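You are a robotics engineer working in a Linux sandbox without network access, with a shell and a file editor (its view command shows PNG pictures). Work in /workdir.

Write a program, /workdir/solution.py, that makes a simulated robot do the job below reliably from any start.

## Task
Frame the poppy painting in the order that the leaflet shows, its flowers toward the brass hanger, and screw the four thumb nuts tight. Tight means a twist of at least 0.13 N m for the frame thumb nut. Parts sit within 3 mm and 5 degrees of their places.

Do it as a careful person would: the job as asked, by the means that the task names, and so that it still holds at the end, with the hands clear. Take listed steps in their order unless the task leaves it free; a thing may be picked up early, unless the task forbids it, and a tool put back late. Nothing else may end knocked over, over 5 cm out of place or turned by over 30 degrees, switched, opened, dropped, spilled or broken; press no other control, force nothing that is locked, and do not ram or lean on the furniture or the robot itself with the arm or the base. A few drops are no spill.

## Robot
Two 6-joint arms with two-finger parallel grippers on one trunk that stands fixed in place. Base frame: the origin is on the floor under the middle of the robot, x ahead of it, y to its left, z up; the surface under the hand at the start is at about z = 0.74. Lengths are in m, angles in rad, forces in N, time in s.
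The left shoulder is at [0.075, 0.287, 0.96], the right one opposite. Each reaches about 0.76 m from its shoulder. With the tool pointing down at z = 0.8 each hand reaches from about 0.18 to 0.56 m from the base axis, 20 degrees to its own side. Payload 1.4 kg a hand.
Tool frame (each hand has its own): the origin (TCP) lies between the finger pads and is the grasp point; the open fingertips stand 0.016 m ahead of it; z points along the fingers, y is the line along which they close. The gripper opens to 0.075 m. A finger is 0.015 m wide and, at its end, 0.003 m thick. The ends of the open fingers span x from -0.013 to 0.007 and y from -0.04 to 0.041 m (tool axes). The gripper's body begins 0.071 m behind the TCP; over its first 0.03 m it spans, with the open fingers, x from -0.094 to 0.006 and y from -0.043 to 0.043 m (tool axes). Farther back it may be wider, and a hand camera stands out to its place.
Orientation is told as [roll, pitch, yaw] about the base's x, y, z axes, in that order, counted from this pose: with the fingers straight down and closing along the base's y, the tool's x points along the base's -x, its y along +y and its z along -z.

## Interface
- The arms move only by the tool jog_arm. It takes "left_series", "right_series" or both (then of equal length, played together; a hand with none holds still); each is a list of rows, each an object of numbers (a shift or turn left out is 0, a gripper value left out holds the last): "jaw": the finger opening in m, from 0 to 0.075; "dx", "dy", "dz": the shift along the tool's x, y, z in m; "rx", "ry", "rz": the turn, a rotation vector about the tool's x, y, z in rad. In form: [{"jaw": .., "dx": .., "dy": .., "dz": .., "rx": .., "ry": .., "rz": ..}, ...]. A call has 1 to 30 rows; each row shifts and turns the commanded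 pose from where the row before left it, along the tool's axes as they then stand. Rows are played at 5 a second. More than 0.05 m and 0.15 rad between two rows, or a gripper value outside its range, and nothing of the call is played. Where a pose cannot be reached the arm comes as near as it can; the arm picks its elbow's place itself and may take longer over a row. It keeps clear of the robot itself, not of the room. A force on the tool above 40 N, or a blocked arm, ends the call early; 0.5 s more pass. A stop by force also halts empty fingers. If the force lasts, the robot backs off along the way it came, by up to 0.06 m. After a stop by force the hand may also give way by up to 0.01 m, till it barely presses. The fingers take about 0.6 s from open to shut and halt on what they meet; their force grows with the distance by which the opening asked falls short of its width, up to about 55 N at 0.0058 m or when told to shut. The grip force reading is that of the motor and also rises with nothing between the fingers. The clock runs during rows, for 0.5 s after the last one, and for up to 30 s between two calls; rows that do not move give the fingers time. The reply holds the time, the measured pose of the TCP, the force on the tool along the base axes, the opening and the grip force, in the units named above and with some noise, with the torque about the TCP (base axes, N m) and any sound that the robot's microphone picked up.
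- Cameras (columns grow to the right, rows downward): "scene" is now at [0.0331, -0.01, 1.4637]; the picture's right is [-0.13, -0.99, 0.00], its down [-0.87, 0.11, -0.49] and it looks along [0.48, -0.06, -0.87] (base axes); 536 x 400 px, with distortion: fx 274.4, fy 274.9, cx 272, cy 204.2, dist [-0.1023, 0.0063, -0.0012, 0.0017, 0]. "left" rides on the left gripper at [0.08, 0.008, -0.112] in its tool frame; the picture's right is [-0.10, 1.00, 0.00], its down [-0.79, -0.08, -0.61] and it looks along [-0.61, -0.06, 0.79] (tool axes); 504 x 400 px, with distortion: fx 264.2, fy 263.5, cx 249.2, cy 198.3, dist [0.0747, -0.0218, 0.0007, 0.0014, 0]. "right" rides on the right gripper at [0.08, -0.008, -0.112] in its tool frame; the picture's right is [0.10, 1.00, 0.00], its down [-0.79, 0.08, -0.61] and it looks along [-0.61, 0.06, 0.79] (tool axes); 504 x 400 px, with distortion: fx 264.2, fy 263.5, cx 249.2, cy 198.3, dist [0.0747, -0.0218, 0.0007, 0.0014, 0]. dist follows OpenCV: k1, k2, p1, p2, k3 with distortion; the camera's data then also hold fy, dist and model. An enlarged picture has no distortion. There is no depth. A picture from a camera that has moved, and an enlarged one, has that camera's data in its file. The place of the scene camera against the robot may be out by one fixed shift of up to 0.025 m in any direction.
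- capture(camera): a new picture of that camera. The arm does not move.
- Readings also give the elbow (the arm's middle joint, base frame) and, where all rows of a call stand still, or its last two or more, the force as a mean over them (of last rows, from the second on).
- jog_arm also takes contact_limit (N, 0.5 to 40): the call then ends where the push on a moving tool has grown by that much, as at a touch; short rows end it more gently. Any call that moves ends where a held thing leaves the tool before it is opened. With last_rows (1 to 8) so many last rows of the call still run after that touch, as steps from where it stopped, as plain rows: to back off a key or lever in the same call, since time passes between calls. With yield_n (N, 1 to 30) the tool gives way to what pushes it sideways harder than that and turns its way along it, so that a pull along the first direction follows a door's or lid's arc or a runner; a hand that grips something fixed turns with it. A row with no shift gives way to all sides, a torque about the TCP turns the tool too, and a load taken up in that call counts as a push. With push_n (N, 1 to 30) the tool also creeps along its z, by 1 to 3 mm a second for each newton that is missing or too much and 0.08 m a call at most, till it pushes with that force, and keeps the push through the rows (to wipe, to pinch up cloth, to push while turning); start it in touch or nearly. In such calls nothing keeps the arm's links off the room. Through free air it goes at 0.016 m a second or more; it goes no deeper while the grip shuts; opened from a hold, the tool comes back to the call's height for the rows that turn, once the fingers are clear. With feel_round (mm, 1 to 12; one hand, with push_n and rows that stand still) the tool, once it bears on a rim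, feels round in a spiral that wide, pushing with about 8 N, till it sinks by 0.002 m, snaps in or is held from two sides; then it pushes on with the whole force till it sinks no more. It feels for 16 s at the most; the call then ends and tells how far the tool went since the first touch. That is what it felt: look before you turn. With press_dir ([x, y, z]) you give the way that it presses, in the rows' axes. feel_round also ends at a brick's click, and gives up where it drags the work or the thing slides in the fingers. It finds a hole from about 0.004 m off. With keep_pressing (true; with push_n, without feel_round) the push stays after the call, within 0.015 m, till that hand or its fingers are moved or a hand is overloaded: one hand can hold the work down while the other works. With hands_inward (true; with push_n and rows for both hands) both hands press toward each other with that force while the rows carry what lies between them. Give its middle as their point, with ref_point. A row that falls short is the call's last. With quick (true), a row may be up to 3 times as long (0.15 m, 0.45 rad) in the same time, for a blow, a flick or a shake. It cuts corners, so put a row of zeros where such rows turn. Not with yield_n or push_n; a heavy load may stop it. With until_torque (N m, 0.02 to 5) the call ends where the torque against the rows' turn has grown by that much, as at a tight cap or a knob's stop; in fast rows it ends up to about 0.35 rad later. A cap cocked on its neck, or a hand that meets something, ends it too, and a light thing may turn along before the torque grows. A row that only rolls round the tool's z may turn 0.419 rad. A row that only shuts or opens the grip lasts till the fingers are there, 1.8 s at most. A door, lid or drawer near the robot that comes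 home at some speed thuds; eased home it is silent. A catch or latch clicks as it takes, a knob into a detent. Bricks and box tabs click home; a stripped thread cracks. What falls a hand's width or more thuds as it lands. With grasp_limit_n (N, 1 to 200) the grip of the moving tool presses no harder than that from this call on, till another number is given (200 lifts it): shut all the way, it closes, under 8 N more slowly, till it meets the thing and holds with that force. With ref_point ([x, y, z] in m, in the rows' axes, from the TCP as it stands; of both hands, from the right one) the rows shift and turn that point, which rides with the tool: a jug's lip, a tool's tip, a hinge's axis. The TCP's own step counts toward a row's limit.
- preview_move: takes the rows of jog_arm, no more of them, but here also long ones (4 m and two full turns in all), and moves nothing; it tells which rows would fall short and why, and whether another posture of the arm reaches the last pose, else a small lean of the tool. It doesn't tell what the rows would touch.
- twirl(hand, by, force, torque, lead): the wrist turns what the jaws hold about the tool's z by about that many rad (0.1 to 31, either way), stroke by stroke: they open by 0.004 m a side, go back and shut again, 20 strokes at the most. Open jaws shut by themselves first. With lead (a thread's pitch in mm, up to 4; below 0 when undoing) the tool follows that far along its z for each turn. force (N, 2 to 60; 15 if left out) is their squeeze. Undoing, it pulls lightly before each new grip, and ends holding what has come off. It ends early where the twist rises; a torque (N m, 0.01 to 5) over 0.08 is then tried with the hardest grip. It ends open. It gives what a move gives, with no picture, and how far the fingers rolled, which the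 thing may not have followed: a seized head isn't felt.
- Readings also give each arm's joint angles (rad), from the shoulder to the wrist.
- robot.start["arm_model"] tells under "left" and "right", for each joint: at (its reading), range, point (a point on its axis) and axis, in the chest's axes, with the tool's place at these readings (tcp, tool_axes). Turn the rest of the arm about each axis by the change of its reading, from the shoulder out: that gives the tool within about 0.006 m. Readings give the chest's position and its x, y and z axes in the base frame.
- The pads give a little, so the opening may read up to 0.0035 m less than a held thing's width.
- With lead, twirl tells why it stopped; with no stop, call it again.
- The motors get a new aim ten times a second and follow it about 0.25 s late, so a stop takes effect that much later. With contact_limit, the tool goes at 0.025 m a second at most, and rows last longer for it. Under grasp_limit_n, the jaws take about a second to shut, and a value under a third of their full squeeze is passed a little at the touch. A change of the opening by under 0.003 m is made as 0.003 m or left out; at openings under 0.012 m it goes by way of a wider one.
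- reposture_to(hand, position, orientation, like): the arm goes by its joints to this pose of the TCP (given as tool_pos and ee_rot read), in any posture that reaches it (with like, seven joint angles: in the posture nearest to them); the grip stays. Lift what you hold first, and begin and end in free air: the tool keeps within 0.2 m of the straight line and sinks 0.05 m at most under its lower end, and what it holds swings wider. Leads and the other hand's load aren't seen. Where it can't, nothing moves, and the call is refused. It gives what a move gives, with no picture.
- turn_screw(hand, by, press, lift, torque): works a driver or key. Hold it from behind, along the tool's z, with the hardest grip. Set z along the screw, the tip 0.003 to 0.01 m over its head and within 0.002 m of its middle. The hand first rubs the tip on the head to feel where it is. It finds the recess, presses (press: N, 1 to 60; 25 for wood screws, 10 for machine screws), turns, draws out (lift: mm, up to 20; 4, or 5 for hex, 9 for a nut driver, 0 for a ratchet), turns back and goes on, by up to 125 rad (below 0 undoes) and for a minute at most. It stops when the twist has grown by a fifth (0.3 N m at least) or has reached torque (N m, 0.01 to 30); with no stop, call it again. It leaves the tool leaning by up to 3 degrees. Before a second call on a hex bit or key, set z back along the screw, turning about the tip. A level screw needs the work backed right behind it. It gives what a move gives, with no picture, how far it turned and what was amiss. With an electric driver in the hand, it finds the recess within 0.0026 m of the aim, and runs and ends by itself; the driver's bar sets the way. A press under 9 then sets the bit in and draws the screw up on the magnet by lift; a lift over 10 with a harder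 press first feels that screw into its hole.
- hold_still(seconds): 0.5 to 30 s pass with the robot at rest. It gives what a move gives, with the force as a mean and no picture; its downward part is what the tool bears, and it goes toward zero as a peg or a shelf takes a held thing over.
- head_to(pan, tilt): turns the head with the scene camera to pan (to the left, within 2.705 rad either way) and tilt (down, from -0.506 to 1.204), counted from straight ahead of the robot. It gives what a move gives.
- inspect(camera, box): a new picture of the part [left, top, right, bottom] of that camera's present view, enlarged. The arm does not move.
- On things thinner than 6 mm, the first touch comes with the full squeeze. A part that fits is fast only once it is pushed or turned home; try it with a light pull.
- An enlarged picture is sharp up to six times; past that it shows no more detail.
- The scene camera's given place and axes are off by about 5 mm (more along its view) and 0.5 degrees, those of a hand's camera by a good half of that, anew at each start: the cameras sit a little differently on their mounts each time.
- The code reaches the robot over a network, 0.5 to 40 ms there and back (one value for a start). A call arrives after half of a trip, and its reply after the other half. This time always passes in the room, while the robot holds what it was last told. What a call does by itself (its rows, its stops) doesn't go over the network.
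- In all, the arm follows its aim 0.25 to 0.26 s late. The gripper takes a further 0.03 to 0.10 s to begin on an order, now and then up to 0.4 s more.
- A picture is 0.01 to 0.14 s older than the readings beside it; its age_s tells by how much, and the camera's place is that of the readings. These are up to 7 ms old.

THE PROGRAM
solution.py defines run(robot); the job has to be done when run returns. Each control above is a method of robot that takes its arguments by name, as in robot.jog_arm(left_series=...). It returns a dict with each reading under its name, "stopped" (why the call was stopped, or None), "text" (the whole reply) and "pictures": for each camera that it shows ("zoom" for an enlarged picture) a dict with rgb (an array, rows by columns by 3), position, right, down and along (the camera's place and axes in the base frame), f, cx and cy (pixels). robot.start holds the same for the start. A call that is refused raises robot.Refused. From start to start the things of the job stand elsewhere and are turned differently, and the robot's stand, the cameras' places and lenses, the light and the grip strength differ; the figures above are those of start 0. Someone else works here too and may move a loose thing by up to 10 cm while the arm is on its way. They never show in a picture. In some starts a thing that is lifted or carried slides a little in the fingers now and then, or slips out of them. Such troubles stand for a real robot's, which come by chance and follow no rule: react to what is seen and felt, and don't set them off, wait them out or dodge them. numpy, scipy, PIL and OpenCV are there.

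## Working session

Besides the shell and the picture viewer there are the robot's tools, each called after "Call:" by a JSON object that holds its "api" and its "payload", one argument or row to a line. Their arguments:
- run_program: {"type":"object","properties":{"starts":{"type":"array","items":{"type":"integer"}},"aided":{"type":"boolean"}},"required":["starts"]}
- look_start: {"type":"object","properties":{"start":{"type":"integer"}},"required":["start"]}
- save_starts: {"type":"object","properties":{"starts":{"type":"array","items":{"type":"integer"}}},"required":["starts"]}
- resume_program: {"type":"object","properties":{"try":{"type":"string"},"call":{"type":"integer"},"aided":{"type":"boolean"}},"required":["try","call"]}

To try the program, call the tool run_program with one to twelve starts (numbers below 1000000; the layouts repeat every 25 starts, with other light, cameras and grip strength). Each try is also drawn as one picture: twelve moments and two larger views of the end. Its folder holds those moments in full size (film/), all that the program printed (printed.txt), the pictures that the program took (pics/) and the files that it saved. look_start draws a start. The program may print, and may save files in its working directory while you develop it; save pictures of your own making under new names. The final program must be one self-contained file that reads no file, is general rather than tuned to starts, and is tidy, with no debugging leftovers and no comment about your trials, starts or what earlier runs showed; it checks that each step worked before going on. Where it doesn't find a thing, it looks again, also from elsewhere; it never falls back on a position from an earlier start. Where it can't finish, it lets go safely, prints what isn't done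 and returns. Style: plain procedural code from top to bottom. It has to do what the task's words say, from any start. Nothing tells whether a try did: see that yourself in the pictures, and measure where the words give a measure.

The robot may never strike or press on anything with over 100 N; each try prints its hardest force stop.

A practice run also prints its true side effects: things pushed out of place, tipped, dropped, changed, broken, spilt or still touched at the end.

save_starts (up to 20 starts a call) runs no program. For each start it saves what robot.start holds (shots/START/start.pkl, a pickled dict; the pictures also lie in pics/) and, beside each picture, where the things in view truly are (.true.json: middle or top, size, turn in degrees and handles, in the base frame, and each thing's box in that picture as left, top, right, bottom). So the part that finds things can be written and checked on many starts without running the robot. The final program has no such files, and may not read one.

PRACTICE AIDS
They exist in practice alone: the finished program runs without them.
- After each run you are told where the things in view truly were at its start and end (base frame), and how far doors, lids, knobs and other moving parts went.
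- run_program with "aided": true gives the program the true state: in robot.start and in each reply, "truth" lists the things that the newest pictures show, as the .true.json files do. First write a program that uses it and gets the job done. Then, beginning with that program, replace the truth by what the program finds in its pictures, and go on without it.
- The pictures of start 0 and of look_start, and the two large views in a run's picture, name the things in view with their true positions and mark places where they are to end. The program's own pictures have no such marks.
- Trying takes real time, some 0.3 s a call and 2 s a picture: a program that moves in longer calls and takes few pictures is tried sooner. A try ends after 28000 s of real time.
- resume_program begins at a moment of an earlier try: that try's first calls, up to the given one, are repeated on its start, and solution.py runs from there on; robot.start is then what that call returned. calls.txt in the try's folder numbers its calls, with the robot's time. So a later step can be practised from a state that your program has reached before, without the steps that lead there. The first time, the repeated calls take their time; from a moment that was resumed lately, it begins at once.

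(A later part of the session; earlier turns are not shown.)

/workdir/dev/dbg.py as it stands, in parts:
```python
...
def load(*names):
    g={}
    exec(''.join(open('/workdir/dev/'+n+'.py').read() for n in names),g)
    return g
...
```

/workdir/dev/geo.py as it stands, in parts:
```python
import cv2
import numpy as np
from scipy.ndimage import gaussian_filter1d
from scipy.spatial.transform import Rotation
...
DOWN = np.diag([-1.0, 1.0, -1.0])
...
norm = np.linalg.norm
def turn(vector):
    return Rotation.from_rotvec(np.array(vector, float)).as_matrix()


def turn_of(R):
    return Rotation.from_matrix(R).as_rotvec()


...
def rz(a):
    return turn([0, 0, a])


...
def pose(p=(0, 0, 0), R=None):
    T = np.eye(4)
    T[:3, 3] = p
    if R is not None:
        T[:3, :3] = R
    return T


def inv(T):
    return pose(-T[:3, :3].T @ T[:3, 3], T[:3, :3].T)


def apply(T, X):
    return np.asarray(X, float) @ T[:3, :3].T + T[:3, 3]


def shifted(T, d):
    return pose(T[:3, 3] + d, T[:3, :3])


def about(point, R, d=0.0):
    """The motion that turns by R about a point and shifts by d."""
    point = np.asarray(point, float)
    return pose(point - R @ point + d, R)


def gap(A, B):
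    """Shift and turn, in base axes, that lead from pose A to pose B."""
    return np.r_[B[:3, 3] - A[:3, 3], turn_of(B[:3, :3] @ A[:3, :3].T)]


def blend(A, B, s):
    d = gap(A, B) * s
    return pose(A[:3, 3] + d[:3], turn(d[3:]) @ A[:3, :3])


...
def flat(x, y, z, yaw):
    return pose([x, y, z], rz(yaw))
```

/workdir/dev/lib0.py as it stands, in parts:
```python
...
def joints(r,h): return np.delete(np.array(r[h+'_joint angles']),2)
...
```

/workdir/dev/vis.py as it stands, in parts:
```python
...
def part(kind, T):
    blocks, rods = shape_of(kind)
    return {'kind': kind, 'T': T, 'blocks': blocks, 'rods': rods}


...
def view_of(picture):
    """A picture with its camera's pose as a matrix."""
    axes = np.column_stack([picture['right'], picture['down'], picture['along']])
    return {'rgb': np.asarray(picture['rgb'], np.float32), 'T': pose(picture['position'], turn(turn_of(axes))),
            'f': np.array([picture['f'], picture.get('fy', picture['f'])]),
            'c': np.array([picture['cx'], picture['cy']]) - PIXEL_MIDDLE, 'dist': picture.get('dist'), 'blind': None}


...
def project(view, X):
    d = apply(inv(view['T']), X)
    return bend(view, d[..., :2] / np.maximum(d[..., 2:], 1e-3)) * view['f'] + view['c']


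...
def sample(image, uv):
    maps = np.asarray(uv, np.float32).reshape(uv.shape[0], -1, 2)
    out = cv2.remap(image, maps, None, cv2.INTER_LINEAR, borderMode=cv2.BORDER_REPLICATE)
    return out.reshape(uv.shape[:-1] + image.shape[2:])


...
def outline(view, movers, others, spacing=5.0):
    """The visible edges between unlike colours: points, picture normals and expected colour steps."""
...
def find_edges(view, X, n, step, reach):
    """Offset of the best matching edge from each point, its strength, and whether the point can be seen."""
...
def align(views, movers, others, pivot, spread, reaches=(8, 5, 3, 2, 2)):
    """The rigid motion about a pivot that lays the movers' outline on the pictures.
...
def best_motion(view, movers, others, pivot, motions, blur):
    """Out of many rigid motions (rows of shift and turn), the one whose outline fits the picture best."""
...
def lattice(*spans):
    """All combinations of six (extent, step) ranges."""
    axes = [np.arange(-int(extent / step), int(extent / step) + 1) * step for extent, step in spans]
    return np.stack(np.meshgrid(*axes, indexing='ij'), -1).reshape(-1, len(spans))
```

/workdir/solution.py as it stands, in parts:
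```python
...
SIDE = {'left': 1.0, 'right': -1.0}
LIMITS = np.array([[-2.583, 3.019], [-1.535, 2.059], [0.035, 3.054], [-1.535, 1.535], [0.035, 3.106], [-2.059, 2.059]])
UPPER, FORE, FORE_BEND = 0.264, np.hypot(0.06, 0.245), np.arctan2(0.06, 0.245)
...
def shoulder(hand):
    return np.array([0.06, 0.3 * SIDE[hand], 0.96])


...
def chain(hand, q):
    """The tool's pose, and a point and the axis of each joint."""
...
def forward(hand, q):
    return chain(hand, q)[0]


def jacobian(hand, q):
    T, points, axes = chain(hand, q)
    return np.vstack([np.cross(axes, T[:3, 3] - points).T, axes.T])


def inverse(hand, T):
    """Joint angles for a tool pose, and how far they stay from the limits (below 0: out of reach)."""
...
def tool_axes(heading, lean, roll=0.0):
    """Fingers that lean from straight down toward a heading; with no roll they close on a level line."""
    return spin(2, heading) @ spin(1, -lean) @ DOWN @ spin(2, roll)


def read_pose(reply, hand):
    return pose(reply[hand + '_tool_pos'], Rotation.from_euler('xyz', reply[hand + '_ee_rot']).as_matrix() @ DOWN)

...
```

View /tmp/a.png

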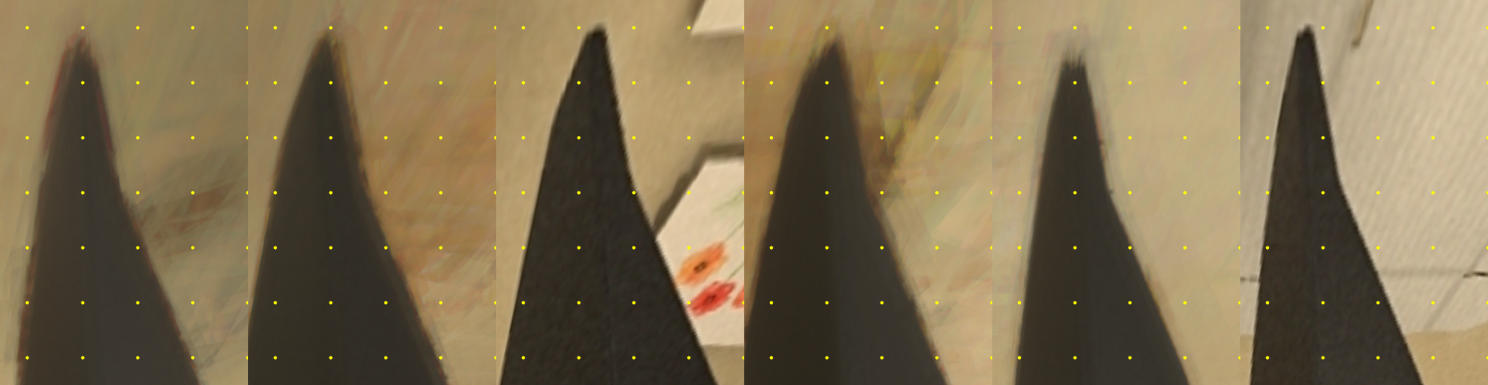

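```bash
cd /workdir/dev; cat > ctl.py <<'E'

# ---------------------------------------------------------------- where the hands truly are
# The readings come from the motors. Each arm's joint offsets, sag and the shift of its base are learnt
# from what its camera sees of the parts.

W = SimpleNamespace(robot=None, arms={}, parts={}, scene=None)
PLAY = np.radians(0.2)
LAG = np.radians([0.33, 0.75, 0.55, 0.35, 0.42, 0.35])
MODEL_MEAN = np.r_[np.zeros(6), 0.002, 0.002, 0.003, 0.003, np.zeros(5), PLAY]
MODEL_SPREAD = np.r_[0.01, 0.02, 0.02, 0.05, 0.04, 0.05, 0.001, 0.002, 0.01, 0.01, 0.015, 0.015, 0.008, 0.005, 0.005, 0.001]
FINGERTIP = np.array([0.004, 0.0022, 0.0168])
OPEN = 0.075


def new_arm(reply, hand):
    q = np.delete(reply[hand + '_joint angles'], 2)
    camera = inv(read_pose(reply, hand)) @ view_of(reply['pictures'][hand])['T']
    return SimpleNamespace(q=q, aim=q.copy(), goal=q.copy(), way=np.zeros(6), bias=np.zeros(6), slack=0.0, jaw=OPEN,
                           force=np.zeros(3), model=MODEL_MEAN.copy(), notes=[], fix=np.eye(4), camera=camera, load=None)


def note_readings(reply):
    for hand, arm in W.arms.items():
        q = np.delete(reply[hand + '_joint angles'], 2)
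        J = jacobian(hand, q) * np.array([1, 1, 1, 0.3, 0.3, 0.3])[:, None]
        miss = gap(forward(hand, q), read_pose(reply, hand)) * [1, 1, 1, 0.3, 0.3, 0.3]
        q = q + np.linalg.solve(J.T @ J + 0.003 * np.eye(6), J.T @ miss)
        arm.slack = np.clip(arm.slack - (q[0] - arm.q[0]) / PLAY, -1, 1)
        arm.q, arm.jaw = q, reply[hand + '_gripper_width']
        arm.force = np.array(reply[hand + '_contact_force'])
    return reply


def joint_errors(hand, q, slack, model):
    T, points, axes = chain(hand, q)
    weights = [((points[1] + points[2]) / 2, 12, 1), ((points[2] + points[3]) / 2, 10, 2), (points[4], 7, 3),
               (apply(T, [-0.03, 0, -0.1]), 7, 4)]
    torque = np.zeros(6)
    for place, weight, last in weights:
        arms = place - points[:last + 1]
        torque[:last + 1] += weight * (arms[:, 0] * axes[:last + 1, 1] - arms[:, 1] * axes[:last + 1, 0])
    return model[:6] + np.r_[model[15] * slack, model[6:10] * torque[1:5], 0]


def base_error(hand, model):
    return about(shoulder(hand), turn([model[13], model[14], 0]), model[10:13])


def modelled(hand, q, slack, model):
    return base_error(hand, model) @ forward(hand, q + joint_errors(hand, q, slack, model))


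def tool(hand):
    """The best knowledge of the tool's true pose."""
    arm = W.arms[hand]
    return arm.fix @ modelled(hand, arm.q, arm.slack, arm.model)


def joints_for(hand, T, slack=0.0):
    """The readings at which the tool truly has this pose, and their margin to the limits."""
    arm = W.arms[hand]
    true, margin = inverse(hand, inv(arm.fix @ base_error(hand, arm.model)) @ T)
    q = true - joint_errors(hand, true - arm.model[:6], slack, arm.model)
    return q, min(margin, (q - LIMITS[:, 0]).min(), (LIMITS[:, 1] - q).min(), 0.5 * (q[2] - FORE_BEND - 0.05))


def learn(hand, seen, covariance):
    """Take in a sighting of the tool's true pose, with its covariance about the TCP."""
    arm = W.arms[hand]
    floor = np.diag(np.array([0.0007] * 3 + [0.002] * 3) ** 2)
    note = (arm.q.copy(), arm.slack, seen, np.linalg.cholesky(np.linalg.inv(covariance + floor)).T)
    if all(np.abs(note[0] - old[0]).max() > 0.12 for old in arm.notes) and len(arm.notes) < 24:
        arm.notes.append(note)

        def misses(x):
            model = MODEL_MEAN + x * MODEL_SPREAD
            return np.concatenate([x] + [w @ gap(modelled(hand, q, slack, model), T) for q, slack, T, w in arm.notes])

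        fit = least_squares(misses, (arm.model - MODEL_MEAN) / MODEL_SPREAD, loss='soft_l1', f_scale=2.5, max_nfev=4)
        arm.model = MODEL_MEAN + fit.x * MODEL_SPREAD
    arm.fix = seen @ inv(modelled(hand, arm.q, arm.slack, arm.model))


# ---------------------------------------------------------------- looking with the hands

def finger_mask(view, T, jaw):
    """The part of a hand camera's picture that the gripper covers."""
    mask = np.zeros(view['rgb'].shape[:2], np.uint8)
    solids = [[[x, y, z] for x in (0.008, -0.09) for y in (-0.062, 0.062) for z in (-0.066, -0.1)]]
    for s in (1, -1):
        slices = [(0.0185, -0.005, 0.004), (-0.01, -0.018, 0.0115), (-0.05, -0.05, 0.03), (-0.071, -0.085, 0.03)]
        rings = [[[x, s * (jaw / 2 + y), z] for x in (back, 0.006) for y in (-0.001, thick)] for z, back, thick in slices]
        solids += [a + b for a, b in zip(rings, rings[1:])]
    for solid in solids:
        corners = np.clip(project(view, apply(T, solid)), -4000, 4000)
        cv2.fillConvexPoly(mask, cv2.convexHull(corners.astype(np.int32)), 1)
    return cv2.dilate(mask, np.ones((3, 3))).astype(np.float32)


def hand_view(hand, picture):
    arm, T = W.arms[hand], tool(hand)
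    view = dict(view_of(picture), T=T @ arm.camera)
    view['blind'] = finger_mask(view, T, arm.jaw)
    return view


def capture(hand):
    return hand_view(hand, W.robot.capture(camera=hand)['pictures'][hand])


def enlarge(camera, view, points, margin=0.1):
    """An enlarged picture of the part of a camera's whole view that holds the points."""
    uv, size = project(view, points), np.array(view['rgb'].shape[1::-1])
    low, high = np.clip(uv.min(0), 0, size), np.clip(uv.max(0), 0, size)
    half = size * np.clip(((high - low) / size).max() * (0.5 + margin), 1 / 12, 0.5)
    middle = np.clip((low + high) / 2, half, size - half)
    box = [int(a) for a in np.r_[middle - half, middle + half]]
    picture = W.robot.inspect(camera=camera, box=box)['pictures']['zoom']
    return dict(view_of(picture), T=view['T']) if camera == 'scene' else hand_view(camera, picture)


def find_fingertips(hand, views):
    """Correct the camera's place on the hand by where the open fingertips stand in its pictures."""
    arm = W.arms[hand]
    view = dict(views[0], T=arm.camera, rgb=np.max([v['rgb'] for v in views], 0))
    across, along = np.meshgrid(np.arange(0.024, 0.056, 0.0002), np.arange(0.034, -0.014, -0.0002))
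    A, b = np.eye(3) * 0.005, np.zeros(3)
    for s in (1, -1):
        plane = np.stack([np.full_like(across, FINGERTIP[0]), s * across, along], -1)
        light = sample(view['rgb'], project(view, plane)).mean(2) ** GAMMA
        dark = light < (np.percentile(light, 3) + np.percentile(light, 50)) / 2
        _, labels = cv2.connectedComponents(dark.astype(np.uint8))
        finger = labels == np.bincount(labels[-1][labels[-1] > 0], minlength=1).argmax()
        top = np.nonzero(finger.any(1))[0].min()
        seen = np.array([FINGERTIP[0], s * across[top:top + 12][finger[top:top + 12]].mean(), along[top, 0]])
        miss = FINGERTIP * [1, s, 1] + [0, s * arm.jaw / 2, 0] - seen
        if norm(miss) > 0.016:
            return False
        ray = (seen - arm.camera[:3, 3]) / norm(seen - arm.camera[:3, 3])
        A, b = A + np.eye(3) - np.outer(ray, ray), b + miss - ray * (ray @ miss)
    shift = np.linalg.solve(A, b)
    arm.camera = shifted(arm.camera, shift)
    return shift


def scenery(but=()):
    return [thing for name, thing in W.parts.items() if name not in but]


def carry_loads():
    for hand, arm in W.arms.items():
        if arm.load:
            W.parts[arm.load[0]]['T'] = tool(hand) @ arm.load[1]


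def locate(hand, views, names=None, wide=0.0):
    """Find the hand's true pose from the named parts in its pictures. Returns whether they were seen."""
    arm = W.arms[hand]
    carry_loads()
    held = [a.load[0] for a in W.arms.values() if a.load]
    names = [n for n in names or W.parts if n not in held and W.parts[n]['kind'] != 'rest']
    movers, others = [W.parts[n] for n in names], scenery(names)
    T = tool(hand)
    views = [dict(view, T=T @ arm.camera) for view in views]
    eye = views[0]['T']

    def shift_hand(motion):
        for view in views:
            view['T'] = inv(motion) @ view['T']
        if arm.load:
            W.parts[arm.load[0]]['T'] = inv(motion) @ W.parts[arm.load[0]]['T']
        return inv(motion) @ T

    if wide:
        turns = lattice((0, 1), (0, 1), (0, 1), (wide, 0.013), (wide, 0.013), (wide * 0.8, 0.03))
        turns[:, 3:] = turns[:, 3:] @ eye[:3, :3].T
        T = shift_hand(best_motion(views[0], movers, others, eye[:3, 3], turns, 3)[0])
        motion = align(views[:1], movers, others, T[:3, 3], [0.02] * 3 + [0.05] * 3, (14, 10, 6))[0]
        T = shift_hand(motion)
    spread = [0.003] * 3 + ([0.02] * 3 if wide else [0.006] * 3)
    if len(views) > 1:
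        T = shift_hand(align(views[:1], movers, others, T[:3, 3], spread, (7, 4))[0])
    motion, share, count, covariance = align(views, movers, others, T[:3, 3], spread, (7, 4, 3, 2))
    T = shift_hand(motion)
    seen = share > 0.5 and count > 30
    trail('locate', hand, share=share, count=count, off=gap(tool(hand), T) * 1000, views=views, things=(movers, others))
    if seen:
        learn(hand, T, covariance)
    carry_loads()
    return seen


# ---------------------------------------------------------------- moving

def row_between(A, B):
    D = inv(A) @ B
    return dict(zip(('dx', 'dy', 'dz', 'rx', 'ry', 'rz'), np.r_[D[:3, 3], turn_of(D[:3, :3])].tolist()))


def play(hand, aims, jaw=None, **options):
    """Send the arm through joint aims, one row each. Returns why it was stopped, or None."""
    arm = W.arms[hand]
    for first in range(0, len(aims), 30):
        chunk = [arm.aim] + list(aims[first:first + 30])
        poses = [forward(hand, q) for q in chunk]
        rows = [row_between(a, b) for a, b in zip(poses, poses[1:])]
        if jaw is not None:
            for row, width in zip(rows, np.broadcast_to(jaw, len(aims))[first:]):
                row['jaw'] = float(width)
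        reply = note_readings(W.robot.jog_arm(**{hand + '_series': rows}, **options))
        arm.aim = chunk[-1]
        if reply['stopped']:
            trail('stopped', hand, why=reply['stopped'])
            forget_aim(hand)
            break
    carry_loads()
    return reply['stopped']


def forget_aim(hand):
    arm = W.arms[hand]
    arm.aim, arm.goal, arm.way, arm.bias = arm.q.copy(), arm.q.copy(), np.zeros(6), np.zeros(6)


def follow(hand, path, jaw=None, **options):
    """Lead the joints along a path of readings, each aimed ahead by what its friction holds it back."""
    arm = W.arms[hand]
    aims, mark = [], arm.goal.copy()
    for q in path:
        moving = np.abs(q - mark) > 0.002
        arm.way, mark = np.where(moving, np.sign(q - mark), arm.way), np.where(moving, q, mark)
        aim, last = q + arm.bias + LAG * arm.way, aims[-1] if aims else arm.aim
        step = gap(forward(hand, last), forward(hand, aim))
        count = int(max(norm(step[:3]) / 0.045, norm(step[3:]) / 0.135)) + 1
        aims += [last + (aim - last) * (k + 1) / count for k in range(count)]
    arm.goal = path[-1]
    if np.ndim(jaw):
        jaw = np.interp(np.linspace(0, 1, len(aims)), np.linspace(0, 1, len(jaw)), jaw)
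    return play(hand, aims, jaw, **options)


def slack_at(hand, T):
    """Which side of its play the first joint will be on once the tool has gone to this pose."""
    arm = W.arms[hand]
    return np.clip(arm.slack - (joints_for(hand, T, arm.slack)[0][0] - arm.q[0]) / PLAY * 0.8, -1, 1)


def through(hand, poses, jaw=None, **options):
    """Move the tool through true poses, one row each."""
    slack = slack_at(hand, poses[-1])
    return follow(hand, [joints_for(hand, T, slack)[0] for T in poses], jaw, **options)


def line(hand, T, step=0.02, jaw=None, **options):
    """Move the tool straight to a true pose."""
    arm = W.arms[hand]
    start = arm.fix @ modelled(hand, arm.goal, arm.slack, arm.model)
    d = gap(start, T)
    count = int(max(norm(d[:3]) / step, norm(d[3:]) / (4 * step))) + 1
    return through(hand, [blend(start, T, (k + 1) / count) for k in range(count)], jaw, **options)


def settle(hand, T, near=0.0006, point=(0, 0, 0), angle=0.008, tries=10):
    """Correct the aims until a point of the tool has truly come within near of its goal."""
    arm = W.arms[hand]
    for attempt in range(tries + 1):
        now = tool(hand)
        miss = np.r_[apply(T, point) - apply(now, point), gap(now, T)[3:]]
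        if norm(miss[:3]) < near and norm(miss[3:]) < angle or attempt == tries:
            break
        J = jacobian(hand, arm.q)
        J[:3] += np.cross(J[3:].T, now[:3, :3] @ np.array(point, float)).T
        scale = np.array([1 / near] * 3 + [1 / angle] * 3)
        J, miss = J * scale[:, None], miss * scale
        plans = []
        for size in (1, 2, 3, 4, 6):
            for chosen in map(list, itertools.combinations(range(6), size)):
                step = np.zeros(6)
                step[chosen] = np.linalg.solve(J[:, chosen].T @ J[:, chosen] + 2000 * np.eye(size), J[:, chosen].T @ miss)
                jumps = np.where(step * arm.way < 0, 0.0022, 0.0015) * (step != 0)
                plans.append((((miss - J @ step) ** 2).sum() + 0.5 * ((J * jumps) ** 2).sum(), step))
        step = min(plans, key=lambda plan: plan[0])[1]
        way = np.where(step != 0, np.sign(step), arm.way)
        push = step + 0.85 * LAG * (way - arm.way)
        push[0] += way[0] * arm.model[15] * (1 + way[0] * arm.slack) * (step[0] != 0)
        arm.way = way
        if play(hand, [arm.aim + push]):
            break
    arm.goal = joints_for(hand, T, arm.slack)[0]
    arm.bias = np.clip(arm.aim - arm.goal - LAG * arm.way, -0.03, 0.03)
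    trail('settle', hand, tries=attempt, miss=gap(tool(hand), T) * 1000)
    return attempt < tries


def set_jaw(hand, width, rows=2, **options):
    return play(hand, [W.arms[hand].aim] * rows, width, **options)


def swing(hand, q, jaw=None, pace=0.035):
    """Go to these readings by the joints."""
    arm = W.arms[hand]
    poses = [forward(hand, arm.goal + (q - arm.goal) * s) for s in np.linspace(0, 1, 9)]
    length = sum(max(norm(gap(a, b)[:3]), 0.33 * norm(gap(a, b)[3:])) for a, b in zip(poses, poses[1:]))
    count = int(length / pace) + 2
    ease = np.arange(1, count + 1) / count
    arm.bias = arm.bias * 0.5
    return follow(hand, [arm.goal + (q - arm.goal) * s for s in 0.6 * ease + 0.4 * ease ** 2 * (3 - 2 * ease)], jaw)

E
sed -i 's/^import cv2$/import itertools\nfrom types import SimpleNamespace\n\nimport cv2/; s/^from scipy.ndimage import gaussian_filter1d/from scipy.optimize import least_squares/' geo.py
cat > trail.py <<'E'

import pickle, time
_T=dict(n=0,t0=time.time(),log=open('trail.txt','w'))
np.set_printoptions(precision=2,suppress=True,linewidth=220)
def _draw(view,things,others):
    im=np.clip(view['rgb'],0,255).astype(np.uint8)[:,:,::-1].copy()
    if view['blind'] is not None:
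        cs,_=cv2.findContours((view['blind']>0).astype(np.uint8),cv2.RETR_LIST,cv2.CHAIN_APPROX_NONE); cv2.drawContours(im,cs,-1,(255,128,0),1)
    if things:
        X,n,step=outline(view,things,others)
        if len(X):
            f,st,us=find_edges(view,X,n,step,3)
            for uv,a,b,c in zip(project(view,X),f,st,us):
                if c: cv2.circle(im,tuple(np.round(uv*16).astype(int).tolist()),14,(0,255,0) if b>0.2 and abs(a)<0.9*max(1,view['f'][0]/900) else (0,0,255),-1,cv2.LINE_AA,4)
    return im
def trail(tag,*a,views=None,things=None,**k):
    s=f"[{_T.get('calls',0)} {_T.get('clock',0):.0f}s {time.time()-_T['t0']:.0f}r] {tag} "+' '.join(str(x) for x in a)+' '+' '.join(f'{n}={round(float(v),4) if isinstance(v,(float,np.floating)) else v}' for n,v in k.items())
    if views is not None:
        _T['n']+=1; s+=f" pic={_T['n']}"
        ims=[_draw(v,*(things or ([],[]))) for v in views]; H=max(i.shape[0] for i in ims)
        cv2.imwrite(f"v{_T['n']:03d}.jpg",np.hstack([cv2.copyMakeBorder(i,0,H-i.shape[0],0,0,0) for i in ims]))
    _T['log'].write(s+'\n'); _T['log'].flush()
class Spy:
    def __init__(s,r): s._r=r; s.start=r.start; s.Refused=r.Refused
    def __getattr__(s,n):
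        f=getattr(s._r,n)
        def call(**k):
            r=f(**k); _T['calls']=_T.get('calls',0)+1; _T['clock']=r.get('clock',_T.get('clock',0)); _T['last']=r
            if r.get('truth') is not None: _T['truth']=r['truth']
            if 'sound' in r['text'] or 'heard' in r['text']: trail('SOUND',[l for l in r['text'].split('\n') if 'sound' in l or 'heard' in l])
            return r
        return call
def truth(*names):
    for t in _T.get('truth',[]):
        if any(n in t['name'] for n in names): trail('TRUE',t['name'],t['centre'],t['yaw'],'tilt',t['tilt'],t['foot_top_z'])
def snap(tag,X,half=0.08,hand=None):
    cam=hand or 'scene'
    v=capture(hand) if hand else W.scene
    z=enlarge(cam,v,np.array(X)+np.array([[half,half,0],[-half,-half,0],[half,-half,0],[-half,half,0]]))
    trail('snap',tag,views=[v,z] if hand else [z])
E
cat > aided.py <<'E'

KIND={'frame back':'back','poppy painting':'painting','red window mount':'red','cream window mount':'cream','gilt slip':'gilt','acrylic pane':'pane','walnut frame':'frame','frame thumb nut':'nut'}
PARK={'left':pose([0.17,0.36,1.03],rz(0.3)@DOWN),'right':pose([0.16,-0.45,1.02],rz(-0.8)@DOWN)}
def park(h): swing(h,inverse(h,PARK[h])[0],OPEN)
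def aided_start(robot,hands=('right',)):
    W.robot=robot=Spy(robot)
    W.arms={h:new_arm(robot.start,h) for h in SIDE}
    for h in SIDE: park(h)
    r=robot.capture(camera='scene'); W.scene=view_of(r['pictures']['scene']); k=0
    for t in r['truth']:
        if t['name'] in KIND:
            kind=name=KIND[t['name']]; T=flat(t['centre'][0],t['centre'][1],0.754 if kind in THICK else 0.74,np.radians(t['yaw']))
            if kind=='back': T=T@pose([0,-0.012,0])
            if kind=='nut': name=f'nut{k}'; k+=1
            W.parts[name]=part(kind,T)
            if kind in THICK: W.parts[name+' rest']=part('rest',shifted(T,[0,0,-0.014]))
    vs=[enlarge('scene',W.scene,np.array([[0.45,y+.22,.75],[0.45,y-.22,.75]]),0) for y in (0.3,-0.15)]
    mv=[t for t in scenery() if t['kind']!='rest']; ot=[t for t in scenery() if t['kind']=='rest']
    def mv_cam(M):
        W.scene['T']=inv(M)@W.scene['T']
        for v in vs: v['T']=W.scene['T']
    C=W.scene['T'][:3,3]
    mv_cam(best_motion(vs[1],mv,ot,C,lattice((.03,.003),(.03,.003),(.03,.01),(0,1),(0,1),(0,1)),4)[0])
    for it in range(2):
        mv_cam(align(vs,mv,ot,C,[.03]*3+[.01]*3,(14,8,5,3) if it==0 else (3,2))[0])
        for n,t in W.parts.items():
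            if t['kind']!='rest': t['T']=align(vs,[t],scenery([n]),t['T'][:3,3],[.003,.003,1e-6,1e-6,1e-6,.02],(5,3,2))[0]@t['T']
    for h in hands:
        s=SIDE[h]; views=[]; qs=[]
        for x,y,hd,lean,roll in [(0.40,0.2,0,0.2,0),(0.42,0.08,-0.9,0.55,0.0),(0.34,0.12,0.2,0.1,-0.9),(0.48,0.2,0.1,0.6,0.6)]:
            T=pose([x,y*s,0.90],tool_axes(hd*s,lean,roll*s)); swing(h,inverse(h,T)[0],OPEN); set_jaw(h,OPEN,1)
            views.append(capture(h)); a=W.arms[h]; qs.append((a.q.copy(),a.slack))
        trail('tips',h,find_fingertips(h,views)*1000)
        now=(a.q,a.slack)
        for i,(v,(a.q,a.slack)) in enumerate(zip(views,qs)):
            a.fix=np.eye(4); locate(h,[hand_view(h,dict(rgb=v['rgb'],position=[0,0,0],right=[1,0,0],down=[0,1,0],along=[0,0,1],f=v['f'][0],fy=v['f'][1],cx=v['c'][0],cy=v['c'][1],dist=v['dist']))],wide=0.16 if i==0 else 0.09)
        trail('model',np.degrees(a.model[:6]),a.model[6:]*1000)
        if h!=hands[-1]: park(h)
def goto(h,T,jaw=None):
    q,m=joints_for(h,T); trail('goto',h,T[:3,3]*1000,margin=m); W.arms[h].fix=np.eye(4); swing(h,joints_for(h,T)[0],jaw)
E
cat > exp5.py <<'E'
def run(robot):
    aided_start(robot); h='right'; rng=np.random.default_rng(0)
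    for k in range(6):
        T=pose([rng.uniform(.33,.46),rng.uniform(-.25,-.05),0.83],tool_axes(rng.uniform(-.5,.9),rng.uniform(0,.5)))
        goto(h,T); trail('arrived',gap(tool(h),T)*1000); settle(h,T)
        for i in range(2):
            locate(h,[capture(h)]); settle(h,T)
        T=shifted(T,[0,0,-0.02]); line(h,T,0.005); trail('down',gap(tool(h),T)*1000); locate(h,[capture(h)])
    a=W.arms[h]; trail('model',np.degrees(a.model[:6]),a.model[6:]*1000)
E
cat > mk.sh <<'E'
#!/bin/bash
cd /workdir/dev; for f in "$@"; do cat $f.py; done > ../solution.py; python3 -m py_compile ../solution.py
E
chmod +x mk.sh; ./mk.sh geo kin vis ctl trail aided exp5
```

```text
(no output)
```

Call:
{"api": "run_program", "payload": {
  "starts": [1],
  "aided": true
}}

```text
start 1: the program ran to its end; ended at 144 s after 178 calls; force stops 0; side effects: none; picture: runs/009_start1/film.png
truly, at the start (base frame, m): frame back middle [0.429, 0.131, 0.763], turned -96.0 degrees; poppy painting middle [0.44, -0.132, 0.755], turned -88.0 degrees; red window mount middle [0.243, 0.161, 0.755], turned -78.0 degrees; cream window mount middle [0.229, -0.208, 0.755], turned -84.0 degrees; gilt slip middle [0.254, -0.023, 0.755], turned -91.0 degrees; acrylic pane middle [0.282, 0.376, 0.755], turned -89.0 degrees; walnut frame middle [0.482, 0.394, 0.746], turned 108.0 degrees; frame thumb nut middle [0.381, -0.321, 0.746], turned 9.0 degrees; frame thumb nut middle [0.322, -0.183, 0.746], turned 119.0 degrees; frame thumb nut middle [0.449, -0.02, 0.746], turned 146.0 degrees; frame thumb nut middle [0.547, -0.231, 0.746], turned 168.0 degrees; red tube middle [0.263, -0.439, 0.748], turned -5.0 degrees; white box inner wall middle [0.333, -0.5, 0.741],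 turned to -0.0 degrees (shut 90.0, open 0.0); blue tin middle [0.398, -0.435, 0.749], turned 2.0 degrees; white box wall top middle [0.333, -0.526, 0.741], turned to -0.0 degrees (shut 90.0, open 0.0); white box right front ear middle [0.228, -0.552, 0.741], turned to -0.0 degrees (shut 90.0, open 0.0)
truly, at the end (base frame, m): frame back middle [0.429, 0.131, 0.763], turned -96.0 degrees; poppy painting middle [0.44, -0.132, 0.755], turned -88.0 degrees; red window mount middle [0.243, 0.161, 0.755], turned -78.0 degrees; cream window mount middle [0.229, -0.208, 0.755], turned -84.0 degrees; gilt slip middle [0.254, -0.023, 0.755], turned -91.0 degrees; acrylic pane middle [0.282, 0.376, 0.755], turned -89.0 degrees; walnut frame middle [0.482, 0.394, 0.746], turned 108.0 degrees; frame thumb nut middle [0.381, -0.321, 0.746], turned 9.0 degrees; frame thumb nut middle [0.322, -0.183, 0.746], turned 119.0 degrees; frame thumb nut middle [0.449, -0.02, 0.746], turned 146.0 degrees; frame thumb nut middle [0.547, -0.231, 0.746], turned 168.0 degrees; sheet rest middle [0.229, -0.208, 0.747], turned -84.0 degrees; sheet rest middle [0.44, -0.132, 0.747], turned -88.0 degrees; blue tin middle [0.398, -0.435, 0.749], turned 2.0 degrees; sheet rest middle [0.254, -0.023, 0.747], turned -91.0 degrees; red tube middle [0.263, -0.439, 0.748], turned -5.0 degrees
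truly, parts that move: white box inner wall turns from 90 (shut) to 0 (open) degrees: -0 at the start, -0 to -0 on the way, -0 at the end; white box wall top turns from 90 (shut) to 0 (open) degrees: -0 at the start, -0 to -0 on the way, -0 at the end; white box right front ear turns from 90 (shut) to 0 (open) degrees: -0 at the start, -0 to -0 on the way, -0 at the end
```

```bash
cd /workdir; ls; ls dev runs; cat runs/009_start1/trail.txt | head -80
```

```text
__pycache__
dev
pics
runs
shots
solution.py
start0
dev:
aided.py
ctl.py
dbg.py
exp1.py
exp2.py
exp3.py
exp4.py
exp5.py
geo.py
kin.py
lib0.py
mk.sh
t1.py
t2.py
t3.py
t4.py
t5.py
t6.py
t7.py
t8.py
trail.py
util.py
vis.py

runs:
002_start1
004_start4
005_start4
006_start1
007_start4
007_start5
008_start5
009_start1
[17 23s 19r] tips right [-2.11  2.48  3.63] 
[17 23s 19r] locate right share=0.8389 count=179 off=[  3.39   3.96   8.64   2.7  -64.42  61.66] pic=1
[17 23s 20r] locate right share=0.6139 count=253 off=[ -1.57   0.22  -0.93  -2.2  -28.06  -2.05] pic=2
[17 23s 20r] locate right share=0.9124 count=327 off=[ 0.76 -0.24  0.72  7.98 -3.81 -1.61] pic=3
[17 23s 20r] locate right share=0.8557 count=83 off=[ 0.88  1.32  1.44  7.13 -4.39 -3.09] pic=4
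[17 23s 20r] model [-0.26 -1.39 -0.21 -2.27  0.34 -3.83] [ 2.19  2.5   9.03  7.35 -8.5   6.63 -2.01  0.91 -6.17  3.24] 
[17 23s 20r] goto right [ 412.81 -196.04  830.  ] margin=0.5811
[18 27s 23r] arrived [ 1.03 -1.46  0.05 -0.77 -2.85 -5.55] 
[24 32s 26r] settle right tries=6 miss=[-0.51 -0.    0.16  6.82 -1.35 -2.44]
[25 32s 27r] locate right share=0.9202 count=174 off=[-1.15 -0.46  0.34  3.58 -0.41 -0.96] pic=5
[33 38s 31r] settle right tries=8 miss=[-0.21 -0.48 -0.25  0.51 -1.73 -2.  ]
[34 38s 32r] locate right share=0.9167 count=176 off=[ 0.56 -0.49  0.15 -0.68 -2.3  -0.46] pic=6
[41 43s 36r] settle right tries=7 miss=[-0.07  0.26  0.32  5.05 -2.87 -1.27]
[42 44s 36r] down [ 1.41  0.84  0.11  7.21 -4.75 -2.04] 
[43 44s 37r] locate right share=0.8984 count=171 off=[-0.36  0.3   0.3  -0.11  1.35  0.07] pic=7
[43 44s 37r] goto right [435.73 -67.45 830.  ] margin=0.6582
[44 47s 39r] arrived [  4.75   4.14   5.63  10.45 -18.47   6.23] 
[54 54s 44r] settle right tries=10 miss=[ 2.46  1.4   0.77  3.01  1.91 -3.07]
[55 54s 45r] locate right share=0.8172 count=221 off=[-0.08  0.77 -2.31 -1.63 -6.7   1.33] pic=8
[65 62s 50r] settle right tries=10 miss=[-0.5  -0.53 -0.67  5.4   5.58 -0.07]
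[66 62s 51r] locate right share=0.8739 count=209 off=[-0.57 -0.4   1.35 -2.27 -1.13 -3.99] pic=9
[68 64s 52r] settle right tries=2 miss=[-0.08  0.06  0.45 -4.69 -4.13  1.21]
[69 65s 53r] down [ 3.43  2.02  1.71 -1.71 -8.09  1.44] 
[70 65s 53r] locate right share=0.8392 count=216 off=[ 1.33  0.15 -1.08  1.16 -0.16  5.07] pic=10
[70 65s 53r] goto right [400.67 -62.99 830.  ] margin=0.3993
[71 67s 54r] arrived [ 0.46  2.54  0.16  0.3  -1.7   4.89] 
[81 74s 59r] settle right tries=10 miss=[ 0.2  -1.38  0.06  5.82 -6.46 -2.05]
[82 74s 60r] locate right share=0.6831 count=225 off=[ -0.68  -0.69   2.39 -14.16   4.69  -4.99] pic=11
[92 82s 65r] settle right tries=10 miss=[-0.61 -1.38 -0.55 -0.42 11.18 -1.37]
[93 82s 66r] locate right share=0.7108 count=238 off=[-0.32 -0.14 -0.17 -3.    4.51 -0.69] pic=12
[103 89s 71r] settle right tries=10 miss=[ 0.8   0.46 -0.37 -1.66 -3.24  4.37]
[104 90s 72r] down [-1.46 -0.82 -0.79 -6.74  4.48  7.21] 
[105 90s 73r] locate right share=0.6748 count=193 off=[ 1.2  -0.76  0.71 -0.68  2.3  -1.56] pic=13
[105 90s 73r] goto right [ 441.46 -243.28  830.  ] margin=0.6325
[106 92s 74r] arrived [-0.17 -0.13  1.89  1.08 -4.23  1.17] 
[107 93s 74r] settle right tries=1 miss=[-0.43 -0.13  0.15 -2.77 -0.56 -1.11]
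[108 93s 75r] locate right share=0.7822 count=180 off=[-0.41 -1.77  0.04 -2.45 -1.53 -2.19] pic=14
[111 96s 76r] settle right tries=3 miss=[ 0.15  0.03 -0.53 -2.58  5.41 -1.05]
[112 96s 77r] locate right share=0.8434 count=172 off=[-0.18 -0.06  0.4   1.13  0.17  1.04] pic=15
[122 103s 82r] settle right tries=10 miss=[ 0.31  0.32 -0.11 -4.41 10.64  6.39]
[123 104s 83r] down [ 0.41  0.25 -0.57 -7.18  7.57  7.76] 
[124 104s 83r] locate right share=0.9261 count=167 off=[ 0.31 -0.42  0.55  0.15 -0.95 -0.9 ] pic=16
[124 104s 83r] goto right [ 442.21 -141.71  830.  ] margin=0.6232
[125 106s 84r] arrived [-1.32 -0.22  1.39 -1.95  3.95  1.28] 
[135 114s 89r] settle right tries=10 miss=[ 0.51 -0.09  0.28 -2.98 10.25 -1.43]
[136 114s 89r] locate right share=0.8786 count=159 off=[-0.57 -0.15  0.6   2.05  0.16  1.87] pic=17
[146 121s 94r] settle right tries=10 miss=[ 1.47 -0.1  -0.    2.3  -7.15  0.18]
[147 121s 94r] locate right share=0.8474 count=162 off=[ 0.23 -0.2  -0.2   2.04  0.15  1.08] pic=18
[157 128s 99r] settle right tries=10 miss=[-0.44  0.06 -1.37 -2.52  9.02  2.56]
[158 130s 100r] down [-1.07  0.09 -2.94 -2.11 12.42  1.92] 
[159 130s 100r] locate right share=0.9441 count=169 off=[ 0.06  0.38  0.55  2.11  0.11 -0.4 ] pic=19
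[159 130s 100r] goto right [ 333.68 -225.14  830.  ] margin=0.7421
[160 132s 102r] arrived [-0.86  0.52 -2.22 -6.51  7.43  4.1 ] 
[170 139s 107r] settle right tries=10 miss=[-0.29 -1.67 -1.41  1.91 12.   -2.47]
[171 139s 107r] locate right share=0.7766 count=287 off=[-1.36 -2.   -0.96  0.04 10.48  2.16] pic=20
[173 141s 108r] settle right tries=2 miss=[ 0.   -0.16 -0.28 -0.76  4.82  1.99]
[174 141s 109r] locate right share=0.7896 count=279 off=[ 0.09  0.53  0.18 -0.04 -0.71  2.16] pic=21
[176 142s 110r] settle right tries=2 miss=[-0.01 -0.17  0.37  5.03  3.54  1.43]
[177 144s 111r] down [-2.64  0.97 -0.49  3.    3.61  6.58] 
[178 144s 111r] locate right share=0.8116 count=268 off=[ 0.25 -0.91  0.24 -0.63 -0.69 -2.7 ] pic=22
[178 144s 111r] model [-0.17 -0.43  0.13 -2.29  0.16 -3.63] [  1.47   0.63   5.43   3.54  -9.44   5.13  -0.9   -1.4  -12.85   3.13] 
```

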